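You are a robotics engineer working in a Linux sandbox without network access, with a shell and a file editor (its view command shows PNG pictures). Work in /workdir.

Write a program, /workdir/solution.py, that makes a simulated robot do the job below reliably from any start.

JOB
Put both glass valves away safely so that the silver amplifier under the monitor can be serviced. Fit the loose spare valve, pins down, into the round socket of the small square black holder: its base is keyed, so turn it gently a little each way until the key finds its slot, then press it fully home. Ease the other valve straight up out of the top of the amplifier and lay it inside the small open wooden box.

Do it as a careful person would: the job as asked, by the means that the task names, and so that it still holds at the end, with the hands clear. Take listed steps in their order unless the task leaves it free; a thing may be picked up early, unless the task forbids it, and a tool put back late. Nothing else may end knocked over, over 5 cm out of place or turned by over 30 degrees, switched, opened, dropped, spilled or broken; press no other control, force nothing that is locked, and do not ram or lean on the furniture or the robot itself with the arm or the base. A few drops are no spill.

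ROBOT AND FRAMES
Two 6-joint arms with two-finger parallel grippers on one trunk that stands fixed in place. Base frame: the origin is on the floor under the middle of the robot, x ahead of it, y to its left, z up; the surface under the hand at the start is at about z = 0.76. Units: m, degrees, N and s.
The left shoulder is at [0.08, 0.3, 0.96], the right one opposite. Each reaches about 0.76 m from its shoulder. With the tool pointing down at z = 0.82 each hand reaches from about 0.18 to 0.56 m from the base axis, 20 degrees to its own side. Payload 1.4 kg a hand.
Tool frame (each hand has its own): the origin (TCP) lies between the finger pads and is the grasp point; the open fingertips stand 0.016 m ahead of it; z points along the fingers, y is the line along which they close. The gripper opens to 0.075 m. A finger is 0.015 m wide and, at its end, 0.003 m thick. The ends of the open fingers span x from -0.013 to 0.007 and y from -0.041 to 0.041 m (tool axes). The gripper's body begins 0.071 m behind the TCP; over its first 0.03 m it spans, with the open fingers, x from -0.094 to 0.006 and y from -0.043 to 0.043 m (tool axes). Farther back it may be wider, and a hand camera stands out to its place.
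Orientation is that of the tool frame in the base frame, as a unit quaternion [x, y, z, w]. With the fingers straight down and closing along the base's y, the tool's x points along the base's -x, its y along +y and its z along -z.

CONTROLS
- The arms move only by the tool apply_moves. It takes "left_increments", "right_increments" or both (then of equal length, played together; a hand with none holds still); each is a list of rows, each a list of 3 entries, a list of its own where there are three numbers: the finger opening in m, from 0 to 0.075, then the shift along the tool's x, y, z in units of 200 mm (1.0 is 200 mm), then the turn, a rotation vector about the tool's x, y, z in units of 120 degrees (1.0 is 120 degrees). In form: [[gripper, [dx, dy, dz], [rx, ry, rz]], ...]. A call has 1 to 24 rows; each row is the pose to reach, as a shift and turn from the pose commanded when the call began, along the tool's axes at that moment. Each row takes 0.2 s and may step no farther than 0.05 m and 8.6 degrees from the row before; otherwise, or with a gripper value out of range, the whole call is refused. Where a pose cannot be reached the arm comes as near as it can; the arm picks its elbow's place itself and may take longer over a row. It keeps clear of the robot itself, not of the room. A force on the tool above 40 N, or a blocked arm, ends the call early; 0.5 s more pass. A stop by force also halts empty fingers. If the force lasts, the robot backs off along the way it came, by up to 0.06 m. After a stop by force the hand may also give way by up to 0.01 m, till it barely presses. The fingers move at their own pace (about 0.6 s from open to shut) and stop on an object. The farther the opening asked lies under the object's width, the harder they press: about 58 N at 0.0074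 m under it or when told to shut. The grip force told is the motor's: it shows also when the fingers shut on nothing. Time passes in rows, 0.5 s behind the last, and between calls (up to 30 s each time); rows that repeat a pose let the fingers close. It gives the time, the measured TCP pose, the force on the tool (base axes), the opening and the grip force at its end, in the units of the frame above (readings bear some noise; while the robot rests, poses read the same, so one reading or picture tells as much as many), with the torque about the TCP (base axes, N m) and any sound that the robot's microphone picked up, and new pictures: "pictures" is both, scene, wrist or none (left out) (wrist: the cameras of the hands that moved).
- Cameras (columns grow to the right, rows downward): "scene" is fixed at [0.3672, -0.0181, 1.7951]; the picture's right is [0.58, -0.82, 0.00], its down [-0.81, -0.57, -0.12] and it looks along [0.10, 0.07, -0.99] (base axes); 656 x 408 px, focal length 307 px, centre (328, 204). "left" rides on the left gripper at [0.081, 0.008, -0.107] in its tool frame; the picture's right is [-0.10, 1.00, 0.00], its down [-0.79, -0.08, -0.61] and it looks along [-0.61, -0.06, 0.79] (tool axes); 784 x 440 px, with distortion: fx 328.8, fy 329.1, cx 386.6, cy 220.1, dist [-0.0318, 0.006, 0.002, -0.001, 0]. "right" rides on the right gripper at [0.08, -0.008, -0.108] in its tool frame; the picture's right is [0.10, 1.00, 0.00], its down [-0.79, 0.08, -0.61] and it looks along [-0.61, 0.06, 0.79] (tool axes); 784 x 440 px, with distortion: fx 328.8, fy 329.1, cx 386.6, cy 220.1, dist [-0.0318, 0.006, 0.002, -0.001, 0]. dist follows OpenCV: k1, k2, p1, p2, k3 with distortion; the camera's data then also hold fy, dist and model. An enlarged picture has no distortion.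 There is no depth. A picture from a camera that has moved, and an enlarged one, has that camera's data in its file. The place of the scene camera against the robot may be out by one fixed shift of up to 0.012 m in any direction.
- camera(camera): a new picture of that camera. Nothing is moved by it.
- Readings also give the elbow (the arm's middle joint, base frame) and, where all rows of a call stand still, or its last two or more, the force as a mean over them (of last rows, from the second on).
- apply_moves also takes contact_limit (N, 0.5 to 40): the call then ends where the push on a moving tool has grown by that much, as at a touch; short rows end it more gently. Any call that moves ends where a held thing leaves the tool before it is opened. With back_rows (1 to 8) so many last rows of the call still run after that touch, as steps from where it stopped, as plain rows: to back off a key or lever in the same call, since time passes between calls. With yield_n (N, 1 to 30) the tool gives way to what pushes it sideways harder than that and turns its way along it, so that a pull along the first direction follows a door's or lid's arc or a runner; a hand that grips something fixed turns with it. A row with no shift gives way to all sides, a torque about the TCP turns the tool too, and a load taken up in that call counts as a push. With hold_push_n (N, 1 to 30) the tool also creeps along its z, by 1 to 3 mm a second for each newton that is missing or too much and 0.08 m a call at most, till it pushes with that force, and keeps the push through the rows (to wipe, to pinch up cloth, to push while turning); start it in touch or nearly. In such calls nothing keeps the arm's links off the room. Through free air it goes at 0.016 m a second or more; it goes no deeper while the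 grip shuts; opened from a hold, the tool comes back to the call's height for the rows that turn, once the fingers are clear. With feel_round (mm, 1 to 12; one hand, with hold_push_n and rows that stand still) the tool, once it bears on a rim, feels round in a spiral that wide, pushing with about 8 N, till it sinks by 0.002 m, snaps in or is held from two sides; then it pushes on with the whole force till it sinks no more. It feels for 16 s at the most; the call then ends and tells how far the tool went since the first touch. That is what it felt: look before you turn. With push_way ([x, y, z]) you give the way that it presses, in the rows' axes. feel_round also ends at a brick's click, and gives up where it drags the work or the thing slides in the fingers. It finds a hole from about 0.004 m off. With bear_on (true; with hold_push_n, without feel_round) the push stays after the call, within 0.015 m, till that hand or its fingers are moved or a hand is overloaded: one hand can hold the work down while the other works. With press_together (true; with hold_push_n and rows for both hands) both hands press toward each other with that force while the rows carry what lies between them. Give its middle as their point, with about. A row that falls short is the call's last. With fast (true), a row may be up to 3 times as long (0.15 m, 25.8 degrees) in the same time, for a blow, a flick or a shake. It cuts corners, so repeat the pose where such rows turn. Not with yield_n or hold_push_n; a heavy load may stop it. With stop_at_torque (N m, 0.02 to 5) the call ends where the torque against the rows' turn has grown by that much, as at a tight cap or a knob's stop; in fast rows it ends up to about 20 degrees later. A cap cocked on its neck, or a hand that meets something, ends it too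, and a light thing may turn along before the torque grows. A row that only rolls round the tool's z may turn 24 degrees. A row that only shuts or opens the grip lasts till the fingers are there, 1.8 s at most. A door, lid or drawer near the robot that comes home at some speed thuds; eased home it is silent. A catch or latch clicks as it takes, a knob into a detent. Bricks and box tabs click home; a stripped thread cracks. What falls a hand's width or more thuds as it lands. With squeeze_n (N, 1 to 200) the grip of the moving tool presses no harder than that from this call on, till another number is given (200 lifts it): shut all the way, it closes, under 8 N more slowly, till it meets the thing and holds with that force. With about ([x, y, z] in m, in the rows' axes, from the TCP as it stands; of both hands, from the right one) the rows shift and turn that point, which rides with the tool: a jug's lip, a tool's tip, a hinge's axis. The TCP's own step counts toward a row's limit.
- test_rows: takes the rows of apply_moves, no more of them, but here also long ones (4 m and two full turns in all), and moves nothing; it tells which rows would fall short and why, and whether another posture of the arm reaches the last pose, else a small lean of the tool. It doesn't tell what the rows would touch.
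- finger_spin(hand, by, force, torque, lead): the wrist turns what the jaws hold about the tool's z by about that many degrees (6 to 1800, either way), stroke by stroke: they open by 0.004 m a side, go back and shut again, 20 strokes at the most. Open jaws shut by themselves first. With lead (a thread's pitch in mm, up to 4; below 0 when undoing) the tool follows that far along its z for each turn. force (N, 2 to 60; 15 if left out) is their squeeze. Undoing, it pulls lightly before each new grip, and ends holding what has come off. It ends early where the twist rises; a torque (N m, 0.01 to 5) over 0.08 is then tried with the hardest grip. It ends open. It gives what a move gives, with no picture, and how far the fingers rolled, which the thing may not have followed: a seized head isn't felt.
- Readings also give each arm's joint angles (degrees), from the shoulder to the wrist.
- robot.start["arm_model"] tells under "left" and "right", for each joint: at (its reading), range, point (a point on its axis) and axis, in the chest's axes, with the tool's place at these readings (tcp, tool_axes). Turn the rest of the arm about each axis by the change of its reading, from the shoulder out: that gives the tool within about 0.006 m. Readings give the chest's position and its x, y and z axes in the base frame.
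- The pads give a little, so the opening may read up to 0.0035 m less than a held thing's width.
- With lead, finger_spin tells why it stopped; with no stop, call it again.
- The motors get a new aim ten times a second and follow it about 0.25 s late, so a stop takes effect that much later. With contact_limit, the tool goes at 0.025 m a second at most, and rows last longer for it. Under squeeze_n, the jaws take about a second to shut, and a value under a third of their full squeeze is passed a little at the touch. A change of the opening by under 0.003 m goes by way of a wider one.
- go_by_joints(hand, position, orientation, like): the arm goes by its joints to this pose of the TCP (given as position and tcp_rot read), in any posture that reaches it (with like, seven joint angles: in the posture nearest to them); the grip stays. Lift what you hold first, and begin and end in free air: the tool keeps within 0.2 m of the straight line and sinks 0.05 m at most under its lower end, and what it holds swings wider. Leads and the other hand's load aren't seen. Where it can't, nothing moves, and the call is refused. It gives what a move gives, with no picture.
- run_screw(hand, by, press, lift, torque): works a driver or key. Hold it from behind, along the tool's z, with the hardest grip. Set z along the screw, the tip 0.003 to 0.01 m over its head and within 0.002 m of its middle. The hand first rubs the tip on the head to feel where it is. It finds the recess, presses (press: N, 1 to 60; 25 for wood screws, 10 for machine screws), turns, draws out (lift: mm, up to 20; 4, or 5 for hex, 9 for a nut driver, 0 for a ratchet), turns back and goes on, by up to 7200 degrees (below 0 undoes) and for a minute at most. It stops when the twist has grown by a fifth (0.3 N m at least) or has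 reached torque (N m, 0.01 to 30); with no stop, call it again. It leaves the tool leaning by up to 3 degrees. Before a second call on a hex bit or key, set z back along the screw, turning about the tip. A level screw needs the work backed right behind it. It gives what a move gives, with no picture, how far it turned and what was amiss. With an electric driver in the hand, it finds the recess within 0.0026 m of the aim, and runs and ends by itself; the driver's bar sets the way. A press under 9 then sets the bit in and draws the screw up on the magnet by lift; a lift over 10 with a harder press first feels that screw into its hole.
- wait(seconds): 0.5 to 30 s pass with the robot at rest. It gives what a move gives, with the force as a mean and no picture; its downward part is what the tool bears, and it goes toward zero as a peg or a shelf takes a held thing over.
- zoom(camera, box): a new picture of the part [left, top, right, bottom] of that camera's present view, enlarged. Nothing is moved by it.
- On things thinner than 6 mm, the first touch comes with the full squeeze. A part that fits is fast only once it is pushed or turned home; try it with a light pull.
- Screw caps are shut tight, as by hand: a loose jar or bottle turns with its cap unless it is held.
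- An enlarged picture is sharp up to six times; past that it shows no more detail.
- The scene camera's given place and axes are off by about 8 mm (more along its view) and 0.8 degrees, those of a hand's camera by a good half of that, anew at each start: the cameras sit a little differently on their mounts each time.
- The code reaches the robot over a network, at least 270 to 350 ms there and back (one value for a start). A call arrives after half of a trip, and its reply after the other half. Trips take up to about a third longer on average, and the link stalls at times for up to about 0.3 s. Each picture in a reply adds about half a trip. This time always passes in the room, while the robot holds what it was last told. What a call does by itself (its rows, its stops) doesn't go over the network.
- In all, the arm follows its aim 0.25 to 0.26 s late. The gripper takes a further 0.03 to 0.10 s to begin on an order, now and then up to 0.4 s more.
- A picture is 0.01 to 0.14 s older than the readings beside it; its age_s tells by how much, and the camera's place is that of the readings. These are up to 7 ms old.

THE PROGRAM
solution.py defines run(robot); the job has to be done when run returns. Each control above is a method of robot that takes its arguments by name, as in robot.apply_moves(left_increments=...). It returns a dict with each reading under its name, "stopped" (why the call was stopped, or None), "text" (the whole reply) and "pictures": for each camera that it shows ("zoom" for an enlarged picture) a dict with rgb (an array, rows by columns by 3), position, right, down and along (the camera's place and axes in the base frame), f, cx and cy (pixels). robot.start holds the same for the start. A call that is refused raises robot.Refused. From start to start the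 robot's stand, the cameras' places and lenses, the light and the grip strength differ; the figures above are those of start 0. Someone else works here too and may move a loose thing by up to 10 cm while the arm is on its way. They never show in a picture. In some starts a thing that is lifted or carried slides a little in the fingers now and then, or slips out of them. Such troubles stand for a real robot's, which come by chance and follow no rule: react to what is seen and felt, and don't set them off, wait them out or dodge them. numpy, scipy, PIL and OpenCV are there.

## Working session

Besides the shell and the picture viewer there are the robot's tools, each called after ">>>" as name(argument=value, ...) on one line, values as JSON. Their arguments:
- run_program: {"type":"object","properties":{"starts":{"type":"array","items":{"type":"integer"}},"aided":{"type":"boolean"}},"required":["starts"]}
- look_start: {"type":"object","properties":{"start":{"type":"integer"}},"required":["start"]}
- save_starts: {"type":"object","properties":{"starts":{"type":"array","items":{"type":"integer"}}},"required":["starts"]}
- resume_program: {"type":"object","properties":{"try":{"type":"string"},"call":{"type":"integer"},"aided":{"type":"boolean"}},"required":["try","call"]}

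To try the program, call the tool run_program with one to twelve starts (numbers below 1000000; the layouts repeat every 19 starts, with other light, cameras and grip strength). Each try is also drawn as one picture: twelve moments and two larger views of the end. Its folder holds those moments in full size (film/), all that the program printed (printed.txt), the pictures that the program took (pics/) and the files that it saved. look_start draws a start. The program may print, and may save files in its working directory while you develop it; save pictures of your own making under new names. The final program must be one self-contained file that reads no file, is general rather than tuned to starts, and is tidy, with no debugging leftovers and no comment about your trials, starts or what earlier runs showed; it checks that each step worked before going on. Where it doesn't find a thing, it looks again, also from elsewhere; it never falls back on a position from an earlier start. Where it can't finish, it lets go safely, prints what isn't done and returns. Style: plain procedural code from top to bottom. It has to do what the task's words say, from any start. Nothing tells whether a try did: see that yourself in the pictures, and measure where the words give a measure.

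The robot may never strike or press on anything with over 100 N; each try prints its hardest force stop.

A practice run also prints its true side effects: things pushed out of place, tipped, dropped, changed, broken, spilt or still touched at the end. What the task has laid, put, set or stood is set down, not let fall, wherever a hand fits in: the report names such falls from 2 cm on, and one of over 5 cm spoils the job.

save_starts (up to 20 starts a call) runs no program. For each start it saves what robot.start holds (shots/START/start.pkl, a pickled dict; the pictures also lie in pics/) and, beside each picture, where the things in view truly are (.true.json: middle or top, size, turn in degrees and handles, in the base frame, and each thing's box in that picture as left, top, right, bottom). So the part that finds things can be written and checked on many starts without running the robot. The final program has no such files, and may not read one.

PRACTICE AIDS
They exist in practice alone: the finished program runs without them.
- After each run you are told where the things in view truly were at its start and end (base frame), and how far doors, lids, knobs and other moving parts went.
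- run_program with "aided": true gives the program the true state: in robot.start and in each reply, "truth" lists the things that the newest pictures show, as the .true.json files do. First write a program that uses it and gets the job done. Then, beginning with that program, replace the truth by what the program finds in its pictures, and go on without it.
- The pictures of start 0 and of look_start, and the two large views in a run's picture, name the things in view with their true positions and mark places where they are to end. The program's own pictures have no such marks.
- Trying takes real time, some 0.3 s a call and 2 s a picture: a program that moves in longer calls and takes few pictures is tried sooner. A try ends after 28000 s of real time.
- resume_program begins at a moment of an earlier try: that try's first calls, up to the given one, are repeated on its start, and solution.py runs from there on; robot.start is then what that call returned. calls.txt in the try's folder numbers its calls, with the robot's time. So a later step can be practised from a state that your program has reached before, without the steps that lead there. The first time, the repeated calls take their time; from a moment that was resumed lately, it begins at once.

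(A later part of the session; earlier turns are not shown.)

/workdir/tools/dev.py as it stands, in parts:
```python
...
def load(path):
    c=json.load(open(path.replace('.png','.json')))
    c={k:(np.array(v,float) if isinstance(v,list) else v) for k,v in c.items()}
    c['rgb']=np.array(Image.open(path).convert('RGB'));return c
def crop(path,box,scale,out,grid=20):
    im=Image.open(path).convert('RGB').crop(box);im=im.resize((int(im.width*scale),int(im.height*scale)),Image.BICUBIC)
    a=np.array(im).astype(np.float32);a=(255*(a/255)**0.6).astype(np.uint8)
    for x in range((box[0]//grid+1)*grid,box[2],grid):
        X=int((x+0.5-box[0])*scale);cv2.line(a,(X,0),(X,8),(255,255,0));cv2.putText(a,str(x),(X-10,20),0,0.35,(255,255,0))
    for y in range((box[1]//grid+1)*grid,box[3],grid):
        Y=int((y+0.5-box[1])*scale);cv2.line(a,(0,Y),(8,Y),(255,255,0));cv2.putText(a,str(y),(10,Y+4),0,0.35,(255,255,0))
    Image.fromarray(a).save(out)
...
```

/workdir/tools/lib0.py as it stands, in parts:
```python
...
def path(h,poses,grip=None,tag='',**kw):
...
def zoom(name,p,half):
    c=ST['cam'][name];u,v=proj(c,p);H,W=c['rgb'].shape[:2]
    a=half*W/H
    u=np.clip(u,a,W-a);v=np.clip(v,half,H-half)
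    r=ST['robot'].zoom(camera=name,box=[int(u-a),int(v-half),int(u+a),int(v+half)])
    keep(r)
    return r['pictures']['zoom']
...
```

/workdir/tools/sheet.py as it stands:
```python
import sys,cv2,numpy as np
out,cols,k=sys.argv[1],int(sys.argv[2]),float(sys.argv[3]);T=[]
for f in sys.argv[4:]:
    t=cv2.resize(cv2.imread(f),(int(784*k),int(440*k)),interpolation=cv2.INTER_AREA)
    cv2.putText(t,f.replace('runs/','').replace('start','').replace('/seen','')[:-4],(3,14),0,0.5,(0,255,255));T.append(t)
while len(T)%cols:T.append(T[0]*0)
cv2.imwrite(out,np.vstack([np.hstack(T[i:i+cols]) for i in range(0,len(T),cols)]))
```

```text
truly, at the end (base frame, m): valve holder middle [0.42, -0.04, 0.777], turned -90.0 degrees; valve amplifier middle [0.677, 0.058, 0.906], turned -90.0 degrees; amplifier valve middle [0.402, 0.12, 0.782], turned -90.0 degrees; wooden card box middle [0.4, 0.12, 0.775], turned 0.0 degrees; desk mat middle [0.411, -0.254, 0.762], turned -90.0 degrees; headphone amplifier power switch middle [0.585, -0.417, 0.94], turned to -0.0 degrees (shut 0.0, open 34.0); wooden lid middle [0.4, 0.5, 0.764], turned -90.0 degrees; headphone gain switch middle [0.585, -0.437, 0.94], turned to -0.0 degrees (shut 0.0, open 34.0); watch puck middle [0.545, -0.526, 0.793], turned to 0.0 degrees (shut 0.0, open 88.0); remote control middle [0.628, -0.304, 0.826], turned -90.0 degrees; headphone amplifier middle [0.67, -0.436, 0.94], turned -90.0 degrees; mute button middle [0.627, -0.217, 0.837], slid to -0.0 (shut 0.0, open 0.002); audio converter middle [0.671, -0.433, 0.897], turned -90.0 degrees; organiser tray middle [0.646, -0.296, 0.825], turned -90.0 degrees; spare valve middle [0.42, -0.04, 0.82], turned -90.0 degrees; wireless charger middle [0.569,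 -0.562, 0.77], turned -89.0 degrees
truly, parts that move: mute button slides from 0 (shut) to 2 (open) mm: -0 at the start, -0 to -0 on the way, -0 at the end; input button slides from 0 (shut) to 2 (open) mm: -0 at the start, -0 to -0 on the way, -0 at the end; watch puck turns from 0 (shut) to 88 (open) degrees: 0 at the start, 0 to 0 on the way, 0 at the end; amplifier gain switch turns from 0 (shut) to 34 (open) degrees: -0 at the start, -0 to -0 on the way, -0 at the end; amplifier volume knob turns from 0 (shut) to 270 (open) degrees: 0 at the start, 0 to 0 on the way, 0 at the end; screen standby button slides from 0 (shut) to 2 (open) mm: -0 at the start, -0 to -0 on the way, -0 at the end; monitor screen turns from 0 (shut) to 14 (open) degrees: -0 at the start, -0 to -0 on the way, -0 at the end; amplifier power switch turns from 0 (shut) to 34 (open) degrees: -0 at the start, -0 to -0 on the way, -0 at the end
Done: the spare valve is home in the holder, and the amplifier's valve lies in the box.

start 654321: the program ran to its end; ended at 271 s after 182 calls; force stops 0; side effects: none; picture: runs/045_start654321/film.png
truly, at the start (base frame, m): valve holder middle [0.47, -0.09, 0.777], turned -90.0 degrees; valve amplifier middle [0.727, 0.008, 0.906], turned -90.0 degrees; amplifier valve middle [0.72, -0.054, 0.966], turned -90.0 degrees; wooden card box middle [0.45, 0.07, 0.775], turned 0.0 degrees; spare valve middle [0.42, -0.21, 0.799], turned -90.0 degrees; desk mat middle [0.461, -0.304, 0.762], turned -90.0 degrees; wooden lid middle [0.45, 0.45, 0.764], turned -90.0 degrees; remote control middle [0.678, -0.354, 0.826], turned -90.0 degrees; organiser tray middle [0.696, -0.346, 0.825], turned -90.0 degrees; usb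 plug middle [0.681, -0.308, 0.763], turned -76.0 degrees; headphone level knob middle [0.634, -0.516, 0.942], turned to 0.0 degrees (shut 0.0, open 270.0); input button middle [0.642, -0.516, 0.898], slid to -0.0 (shut 0.0, open 0.002); remote control middle [0.678, -0.106, 0.826], turned -90.0 degrees; laptop stand middle [0.729, 0.314, 0.796], turned -90.0 degrees; watch puck middle [0.595, -0.576, 0.793], turned to 0.0 degrees (shut 0.0, open 88.0); laptop lid middle [0.757, 0.308, 0.886], turned to 0.0 degrees (shut 0.0, open 125.0)
truly, at the end (base frame, m): valve holder middle [0.469, -0.09, 0.777], turned -90.0 degrees; valve amplifier middle [0.727, 0.008, 0.906], turned -90.0 degrees; amplifier valve middle [0.452, 0.065, 0.782], turned -90.0 degrees; wooden card box middle [0.45, 0.07, 0.775], turned 0.0 degrees; desk mat middle [0.46, -0.305, 0.762], turned -90.0 degrees; wooden lid middle [0.45, 0.45, 0.764], turned -90.0 degrees; headphone level knob middle [0.634, -0.516, 0.942], turned to 0.0 degrees (shut 0.0, open 270.0); spare valve middle [0.469, -0.09, 0.82], turned -90.0 degrees; remote control middle [0.678, -0.354, 0.826], turned -90.0 degrees; watch puck middle [0.595, -0.576, 0.793], turned to 0.0 degrees (shut 0.0, open 88.0); organiser tray middle [0.696, -0.346, 0.825], turned -90.0 degrees; headphone amplifier middle [0.72, -0.486, 0.94], turned -90.0 degrees; computer power button middle [0.639, -0.635, 0.979], slid to -0.0 (shut 0.0, open 0.002); usb plug middle [0.681, -0.308, 0.763], turned -76.0 degrees; audio converter middle [0.721, -0.483, 0.897], turned -90.0 degrees; wireless charger middle [0.619, -0.612, 0.77], turned -89.0 degrees
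truly, parts that move: headphone level knob turns from 0 (shut) to 270 (open) degrees: 0 at the start, 0 to 0 on the way, 0 at the end; input button slides from 0 (shut) to 2 (open) mm: -0 at the start, -0 to -0 on the way, -0 at the end; watch puck turns from 0 (shut) to 88 (open) degrees: 0 at the start, 0 to 0 on the way, 0 at the end; laptop lid turns from 0 (shut) to 125 (open) degrees: 0 at the start, 0 to 0 on the way, 0 at the end; amplifier volume knob turns from 0 (shut) to 270 (open) degrees: 0 at the start, 0 to 0 on the way, 0 at the end; screen standby button slides from 0 (shut) to 2 (open) mm: -0 at the start, -0 to -0 on the way, -0 at the end; amplifier gain switch turns from 0 (shut) to 34 (open) degrees: -0 at the start, -0 to -0 on the way, -0 at the end; mute button slides from 0 (shut) to 2 (open) mm: -0 at the start, -0 to -0 on the way, -0 at the end
Done: the spare valve is home in the holder, and the amplifier's valve lies in the box.

start 808081: the program ran to its end; ended at 286 s after 194 calls; force stops 0; side effects: none; picture: runs/045_start808081/film.png
truly, at the start (base frame, m): valve holder middle [0.52, -0.09, 0.777], turned -90.0 degrees; valve amplifier middle [0.777, 0.008, 0.906], turned -90.0 degrees; amplifier valve middle [0.77, -0.054, 0.966], turned -90.0 degrees; wooden card box middle [0.5, 0.07, 0.775], turned 0.0 degrees; spare valve middle [0.47, -0.21, 0.799], turned -90.0 degrees; desk mat middle [0.511, -0.304, 0.762], turned -90.0 degrees; wooden lid middle [0.5, 0.45, 0.764], turned -90.0 degrees; mute button middle [0.727, -0.267, 0.837], slid to -0.0 (shut 0.0, open 0.002); remote control middle [0.728, -0.354, 0.826], turned -90.0 degrees; usb plug middle [0.731, -0.308, 0.763], turned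 -76.0 degrees; organiser tray middle [0.746, -0.346, 0.825], turned -90.0 degrees; headphone level knob middle [0.684, -0.516, 0.942], turned to 0.0 degrees (shut 0.0, open 270.0); input button middle [0.692, -0.516, 0.898], slid to -0.0 (shut 0.0, open 0.002); watch puck middle [0.645, -0.576, 0.793], turned to 0.0 degrees (shut 0.0, open 88.0); remote control middle [0.728, -0.106, 0.826], turned -90.0 degrees; amplifier power switch middle [0.693, 0.05, 0.899], turned to -0.0 degrees (shut 0.0, open 34.0)
truly, at the end (base frame, m): valve holder middle [0.519, -0.09, 0.777], turned -90.0 degrees; valve amplifier middle [0.777, 0.008, 0.906], turned -90.0 degrees; amplifier valve middle [0.504, 0.07, 0.783], turned -91.0 degrees; wooden card box middle [0.5, 0.07, 0.775], turned 0.0 degrees; desk mat middle [0.51, -0.305, 0.762], turned -90.0 degrees; wooden lid middle [0.5, 0.45, 0.764], turned -90.0 degrees; spare valve middle [0.519, -0.09, 0.82], turned -89.0 degrees; headphone level knob middle [0.684, -0.516, 0.942], turned to 0.0 degrees (shut 0.0, open 270.0); watch puck middle [0.645, -0.576, 0.793], turned to 0.0 degrees (shut 0.0, open 88.0); remote control middle [0.728, -0.354, 0.826], turned -90.0 degrees; mute button middle [0.727, -0.267, 0.837], slid to -0.0 (shut 0.0, open 0.002); organiser tray middle [0.746, -0.346, 0.825], turned -90.0 degrees; computer power button middle [0.689, -0.635, 0.979], slid to -0.0 (shut 0.0, open 0.002)
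truly, parts that move: mute button slides from 0 (shut) to 2 (open) mm: -0 at the start, -0 to -0 on the way, -0 at the end; headphone level knob turns from 0 (shut) to 270 (open) degrees: 0 at the start, 0 to 0 on the way, 0 at the end; input button slides from 0 (shut) to 2 (open) mm: -0 at the start, -0 to -0 on the way, -0 at the end; watch puck turns from 0 (shut) to 88 (open) degrees: 0 at the start, 0 to 0 on the way, 0 at the end; amplifier power switch turns from 0 (shut) to 34 (open) degrees: -0 at the start, -0 to -0 on the way, -0 at the end; amplifier volume knob turns from 0 (shut) to 270 (open) degrees: 0 at the start, 0 to 0 on the way, 0 at the end; amplifier gain switch turns from 0 (shut) to 34 (open) degrees: -0 at the start, -0 to -0 on the way, -0 at the end; screen standby button slides from 0 (shut) to 2 (open) mm: -0 at the start, -0 to -0 on the way, -0 at the end
Done: the spare valve is home in the holder, and the amplifier's valve lies in the box.

start 876543: the program ran to its end; ended at 276 s after 181 calls; force stops 0; side effects: none; picture: runs/045_start876543/film.png
truly, at the start (base frame, m): valve holder middle [0.47, -0.09, 0.777], turned -90.0 degrees; valve amplifier middle [0.727, 0.008, 0.906], turned -90.0 degrees; amplifier valve middle [0.72, -0.054, 0.966], turned -90.0 degrees; wooden card box middle [0.45, 0.07, 0.775], turned 0.0 degrees; spare valve middle [0.42, -0.21, 0.799], turned -90.0 degrees; desk mat middle [0.461, -0.304, 0.762], turned -90.0 degrees; wooden lid middle [0.45, 0.45, 0.764], turned -90.0 degrees; mute button middle [0.677, -0.267, 0.837], slid to -0.0 (shut 0.0, open 0.002); remote control middle [0.678, -0.354, 0.826], turned -90.0 degrees; organiser tray middle [0.696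, -0.346, 0.825], turned -90.0 degrees; usb plug middle [0.681, -0.308, 0.763], turned -76.0 degrees; headphone level knob middle [0.634, -0.516, 0.942], turned to 0.0 degrees (shut 0.0, open 270.0); input button middle [0.642, -0.516, 0.898], slid to -0.0 (shut 0.0, open 0.002); remote control middle [0.678, -0.106, 0.826], turned -90.0 degrees; laptop stand middle [0.729, 0.314, 0.796], turned -90.0 degrees; watch puck middle [0.595, -0.576, 0.793], turned to 0.0 degrees (shut 0.0, open 88.0)
truly, at the end (base frame, m): valve holder middle [0.469, -0.09, 0.777], turned -90.0 degrees; valve amplifier middle [0.727, 0.008, 0.906], turned -90.0 degrees; amplifier valve middle [0.452, 0.07, 0.783], turned -90.0 degrees; wooden card box middle [0.45, 0.07, 0.775], turned 0.0 degrees; desk mat middle [0.46, -0.305, 0.762], turned -90.0 degrees; wooden lid middle [0.45, 0.45, 0.764], turned -90.0 degrees; spare valve middle [0.469, -0.09, 0.82], turned -89.0 degrees; headphone level knob middle [0.634, -0.516, 0.942], turned to 0.0 degrees (shut 0.0, open 270.0); remote control middle [0.678, -0.354, 0.826], turned -90.0 degrees; mute button middle [0.677, -0.267, 0.837], slid to -0.0 (shut 0.0, open 0.002); watch puck middle [0.595, -0.576, 0.793], turned to 0.0 degrees (shut 0.0, open 88.0); organiser tray middle [0.696, -0.346, 0.825], turned -90.0 degrees; usb plug middle [0.681, -0.308, 0.763], turned -76.0 degrees; headphone amplifier middle [0.72, -0.486, 0.94], turned -90.0 degrees; computer power button middle [0.639, -0.635, 0.979], slid to -0.0 (shut 0.0, open 0.002); audio converter middle [0.721, -0.483, 0.897], turned -90.0 degrees
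truly, parts that move: mute button slides from 0 (shut) to 2 (open) mm: -0 at the start, -0 to -0 on the way, -0 at the end; headphone level knob turns from 0 (shut) to 270 (open) degrees: 0 at the start, 0 to 0 on the way, 0 at the end; input button slides from 0 (shut) to 2 (open) mm: -0 at the start, -0 to -0 on the way, -0 at the end; watch puck turns from 0 (shut) to 88 (open) degrees: 0 at the start, 0 to 0 on the way, 0 at the end; amplifier volume knob turns from 0 (shut) to 270 (open) degrees: 0 at the start, 0 to 0 on the way, 0 at the end; screen standby button slides from 0 (shut) to 2 (open) mm: -0 at the start, -0 to -0 on the way, -0 at the end; monitor screen turns from 0 (shut) to 14 (open) degrees: -0 at the start, -0 to -0 on the way, -0 at the end; monitor turntable turns from 0 (shut) to 6 (open) degrees: 0 at the start, 0 to 0 on the way, 0 at the end
Done: the spare valve is home in the holder, and the amplifier's valve lies in the box.

start 987654: the program ran to its end; ended at 280 s after 184 calls; force stops 0; side effects: none; picture: runs/045_start987654/film.png
truly, at the start (base frame, m): valve holder middle [0.47, -0.09, 0.777], turned -90.0 degrees; valve amplifier middle [0.727, 0.008, 0.906], turned -90.0 degrees; amplifier valve middle [0.72, -0.054, 0.966], turned -90.0 degrees; wooden card box middle [0.45, 0.07, 0.775], turned 0.0 degrees; spare valve middle [0.42, -0.21, 0.799], turned -90.0 degrees; desk mat middle [0.461, -0.304, 0.762], turned -90.0 degrees; wooden lid middle [0.45, 0.45, 0.764], turned -90.0 degrees; organiser tray middle [0.696, -0.346, 0.825], turned -90.0 degrees; headphone level knob middle [0.634, -0.516, 0.942], turned to 0.0 degrees (shut 0.0, open 270.0); remote control middle [0.678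, -0.106, 0.826], turned -90.0 degrees; laptop stand middle [0.729, 0.314, 0.796], turned -90.0 degrees; watch puck middle [0.595, -0.576, 0.793], turned to 0.0 degrees (shut 0.0, open 88.0); laptop lid middle [0.757, 0.308, 0.886], turned to 0.0 degrees (shut 0.0, open 125.0); laptop middle [0.757, 0.317, 0.886], turned -180.0 degrees; organiser tray middle [0.696, -0.106, 0.825], turned -90.0 degrees; monitor middle [0.758, -0.242, 0.879], turned -91.0 degrees
truly, at the end (base frame, m): valve holder middle [0.471, -0.09, 0.777], turned -92.0 degrees; valve amplifier middle [0.727, 0.008, 0.906], turned -90.0 degrees; amplifier valve middle [0.453, 0.071, 0.783], turned -90.0 degrees; wooden card box middle [0.45, 0.07, 0.775], turned 0.0 degrees; desk mat middle [0.461, -0.304, 0.762], turned -90.0 degrees; wooden lid middle [0.45, 0.45, 0.764], turned -90.0 degrees; spare valve middle [0.471, -0.09, 0.82], turned -90.0 degrees; headphone level knob middle [0.634, -0.516, 0.942], turned to 0.0 degrees (shut 0.0, open 270.0); remote control middle [0.678, -0.354, 0.826], turned -90.0 degrees; mute button middle [0.677, -0.267, 0.837], slid to -0.0 (shut 0.0, open 0.002); watch puck middle [0.595, -0.576, 0.793], turned to 0.0 degrees (shut 0.0, open 88.0); organiser tray middle [0.696, -0.346, 0.825], turned -90.0 degrees; usb plug middle [0.681, -0.308, 0.763], turned -76.0 degrees; headphone amplifier middle [0.72, -0.486, 0.94], turned -90.0 degrees; audio converter middle [0.721, -0.483, 0.897], turned -90.0 degrees; computer power button middle [0.639, -0.635, 0.979], slid to -0.0 (shut 0.0, open 0.002)
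truly, parts that move: headphone level knob turns from 0 (shut) to 270 (open) degrees: 0 at the start, 0 to 0 on the way, 0 at the end; watch puck turns from 0 (shut) to 88 (open) degrees: 0 at the start, 0 to 0 on the way, 0 at the end; laptop lid turns from 0 (shut) to 125 (open) degrees: 0 at the start, 0 to 0 on the way, 0 at the end; amplifier volume knob turns from 0 (shut) to 270 (open) degrees: 0 at the start, 0 to 0 on the way, 0 at the end; screen standby button slides from 0 (shut) to 2 (open) mm: -0 at the start, -0 to -0 on the way, -0 at the end; amplifier gain switch turns from 0 (shut) to 34 (open) degrees: -0 at the start, -0 to -0 on the way, -0 at the end; mute button slides from 0 (shut) to 2 (open) mm: -0 at the start, -0 to -0 on the way, -0 at the end; monitor screen turns from 0 (shut) to 14 (open) degrees: -0 at the start, -0 to -0 on the way, -0 at the end
Done: the spare valve is home in the holder, and the amplifier's valve lies in the box.
```

```bash
cd /workdir && python - <<'E'
import glob,os,json
from PIL import Image, ImageDraw
ds=sorted(glob.glob('runs/045_start*'))
W,H=330,185
sheet=Image.new('RGB',(W*4,H*6))
for k,d in enumerate(ds):
    z=sorted(glob.glob(d+'/pics/*zoom*.png'),key=lambda f:int(os.path.basename(f).split('_')[0]))
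    last=Image.open(z[-1]).convert('RGB').resize((W,H))
    film=Image.open(d+'/film.png').convert('RGB')
    end=film.crop((640,620,1280,980)).resize((W,H))
    x,y=(k%2)*2*W,(k//2)*H
    sheet.paste(last,(x,y));sheet.paste(end,(x+W,y))
    ImageDraw.Draw(sheet).text((x+3,y+3),d.split('start')[1],fill='yellow')
sheet.save('/tmp/s2.png')
E
sed -n '140,217p' runs/045_start419999/calls.txt | awk '{printf "%s:%s:%s ", $1,$2,substr($4,1,1)}'; ls runs/045_start419999/pics | grep png | tail -45 | tr '\n' ' '
```

```text
140:216.2:z 141:219.0:a 142:220.4:a 143:220.8:z 144:222.8:a 145:223.2:z 146:225.2:a 147:225.6:z 148:227.6:a 149:227.9:z 150:229.9:a 151:230.2:z 152:232.0:a 153:232.4:z 154:234.3:a 155:234.7:z 156:236.6:a 157:237.0:z 158:239.7:a 159:242.1:a 160:245.5:a 161:246.6:g 162:247.0:z 163:252.5:a 164:253.9:a 165:254.3:z 166:257.7:a 167:259.0:a 168:260.3:a 169:260.7:z 170:263.0:a 171:264.4:a 172:264.7:z 173:266.9:a 174:267.3:z 175:269.8:a 176:270.2:z 177:272.3:a 178:272.6:z 179:274.7:a 180:275.1:z 181:277.3:a 182:277.7:z 183:279.8:a 184:280.2:z 185:282.2:a 186:282.6:z 187:285.3:a 188:286.8:a 189:287.2:z 190:289.1:a 191:289.4:z 192:291.5:a 193:291.8:z 194:293.9:a 195:294.3:z 196:296.9:a 197:297.3:z 198:299.5:a 199:300.0:z 200:302.2:a 201:305.6:a 202:307.1:a 203:308.6:a 204:310.2:a 205:311.6:a 206:313.1:a 207:314.6:a 208:317.0:a 209:319.5:a 210:321.3:a 211:324.0:a 212:325.2:a 213:326.6:a 214:327.0:z 215:328.4:z 216:330.7:a 217:334.0:a 112_zoom.png 113_zoom.png 118_zoom.png 125_zoom.png 128_zoom.png 131_zoom.png 134_zoom.png 136_zoom.png 141_zoom.png 144_zoom.png 148_zoom.png 152_zoom.png 156_zoom.png 158_zoom.png 160_zoom.png 162_zoom.png 165_zoom.png 167_zoom.png 170_zoom.png 172_zoom.png 175_zoom.png 177_zoom.png 179_zoom.png 181_zoom.png 183_zoom.png 185_zoom.png 191_zoom.png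 195_zoom.png 199_zoom.png 202_zoom.png 205_zoom.png 207_zoom.png 209_zoom.png 211_zoom.png 213_zoom.png 215_zoom.png 218_zoom.png 221_zoom.png 223_zoom.png 225_zoom.png 227_zoom.png 229_zoom.png 232_zoom.png 248_zoom.png 249_zoom.png 
```

View /tmp/s2.png

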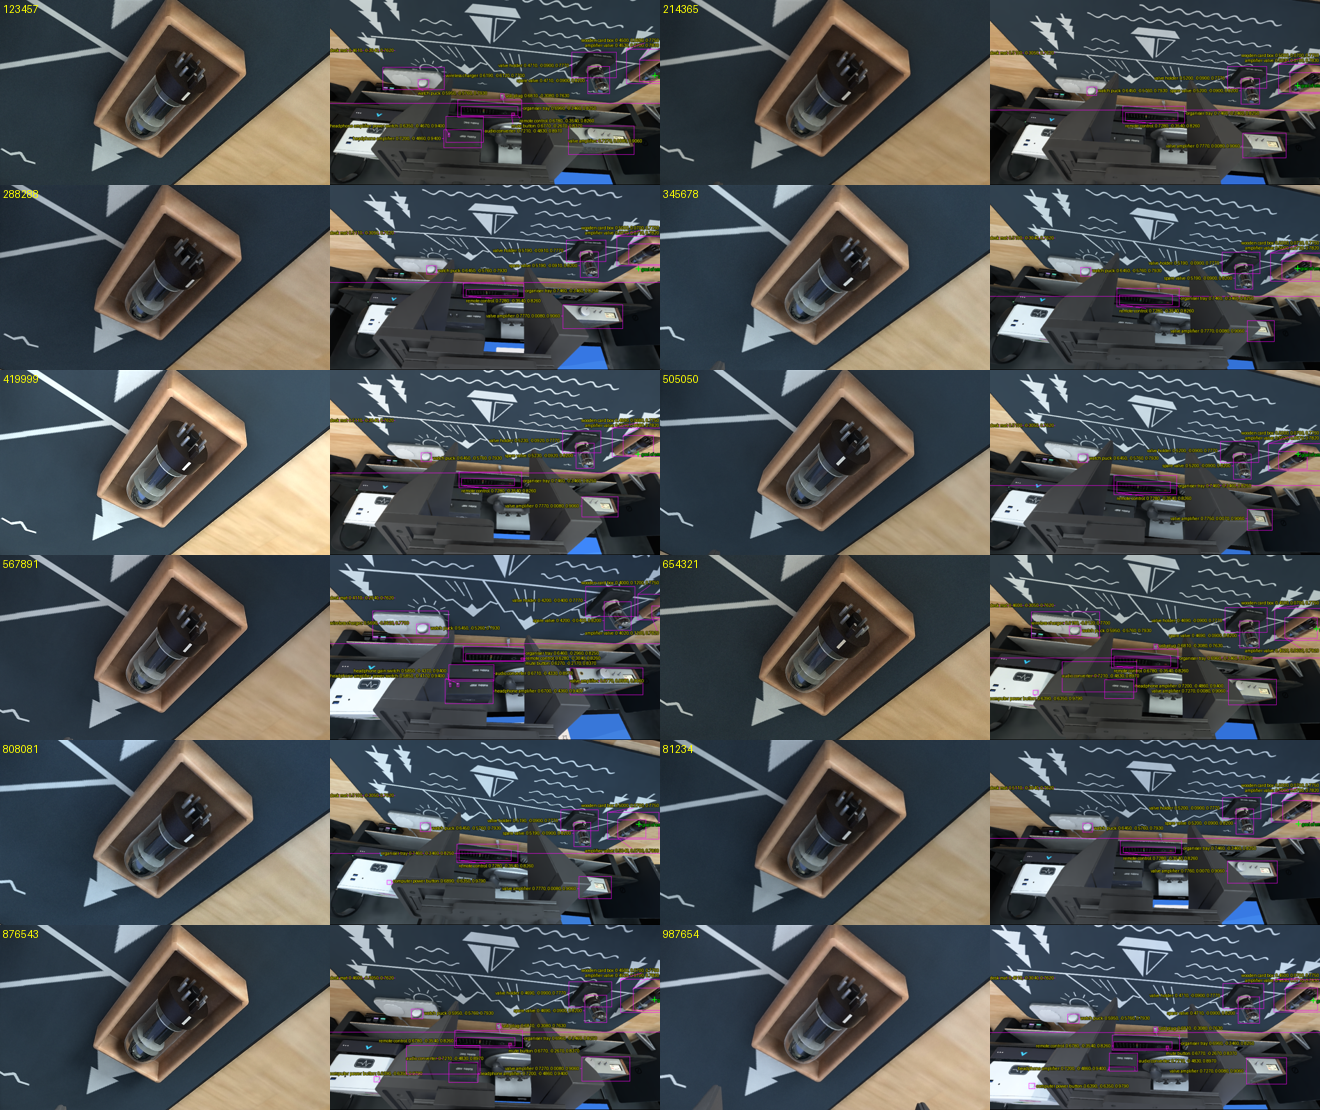

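```bash
cd /workdir && python tools/sheet.py /tmp/s3.png 3 0.5 runs/045_start419999/pics/{167,170,172,177,181,185}_zoom.png; python - <<'E'
import json,numpy as np
for n in (162,165,167,170,172,175,177,179,181,183,185):
    j=json.load(open('/workdir/runs/045_start419999/pics/%d_zoom.json'%n))
    print(n,np.round(j['position'],4),np.round(j['along'],3))
E
```

```text
162 [0.3774 0.0694 0.8663] [ 0.961  0.014 -0.275]
165 [0.3826 0.0664 0.8614] [ 0.963  0.012 -0.27 ]
167 [0.3839 0.0654 0.8546] [ 0.961  0.009 -0.277]
170 [0.3862 0.0661 0.8541] [ 0.962  0.016 -0.271]
172 [0.3866 0.0666 0.8523] [ 0.964  0.016 -0.266]
175 [0.3883 0.0677 0.8481] [ 0.968  0.014 -0.251]
177 [0.3888 0.0682 0.8449] [ 0.97   0.015 -0.241]
179 [0.3861 0.0669 0.846 ] [ 0.967  0.014 -0.255]
181 [0.3858 0.0671 0.8459] [ 0.966  0.016 -0.257]
183 [0.3838 0.0669 0.8477] [ 0.962  0.02  -0.274]
185 [0.3834 0.0669 0.8474] [ 0.962  0.02  -0.274]
```

View /tmp/s3.png

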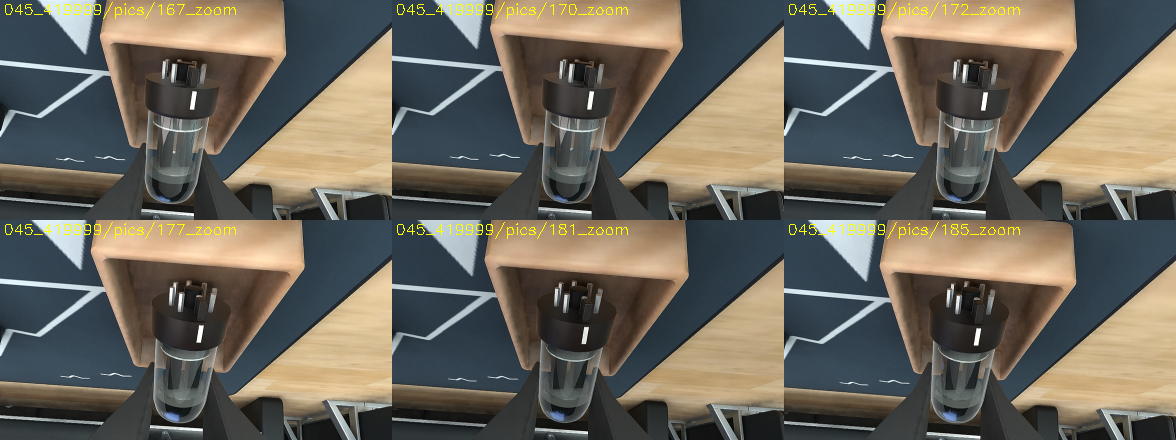

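```bash
cd /workdir && python - <<'E'
import glob,os,json,numpy as np
for d in sorted(glob.glob('runs/045_start*')):
    P=[]
    for f in sorted(glob.glob(d+'/pics/*zoom.json'),key=lambda f:int(os.path.basename(f).split('_')[0])):
        j=json.load(open(f)); p=np.array(j['position']); a=np.array(j['along'])
        if p[2]<1.3 and a[2]>0.1 and p[0]>0.5:
            P.append(p)
    P=np.array(P)
    near=P[P[:,0]>P[:,0].max()-0.025]
    print(d.split('start')[1],'camera z (mm) at the amplifier:',np.round((near[:,2]-near[:,2].min())*1000).astype(int), 'x', np.round((near[:,0]-near[-1,0])*1000).astype(int))
E
md5sum solution.py /tmp/final_045.py; grep -niE '\b(trial|start [0-9]|run [0-9]|earlier run|debug|todo)\b' solution.py; tail -62 solution.py | head -5 >/dev/null
```

```text
123457 camera z (mm) at the amplifier: [ 4  0 17] x [-13  -1   0]
214365 camera z (mm) at the amplifier: [ 4  0 12] x [-14  -1   0]
288288 camera z (mm) at the amplifier: [0 7] x [-21   0]
345678 camera z (mm) at the amplifier: [ 1  0 13] x [-13   1   0]
419999 camera z (mm) at the amplifier: [ 1  0 12] x [-13   0   0]
505050 camera z (mm) at the amplifier: [ 7  0  6  6 80] x [-10  13   2   2   0]
567891 camera z (mm) at the amplifier: [ 3  1  0  1 28] x [-13  -1  -1  -1   0]
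654321 camera z (mm) at the amplifier: [ 3  0 15] x [-12   0   0]
808081 camera z (mm) at the amplifier: [ 3  0 15] x [-12   1   0]
81234 camera z (mm) at the amplifier: [ 6  0 40] x [-17  -1   0]
876543 camera z (mm) at the amplifier: [ 1  0 15] x [-13   0   0]
987654 camera z (mm) at the amplifier: [ 0  0 12] x [-11   1   0]
30f34561d12a2cdef5edc16ef9c3d20b  solution.py
30f34561d12a2cdef5edc16ef9c3d20b  /tmp/final_045.py
382:    for trial in poses:
383:        _, at, normal, sided, weight = sites(view, shape, trial)
```

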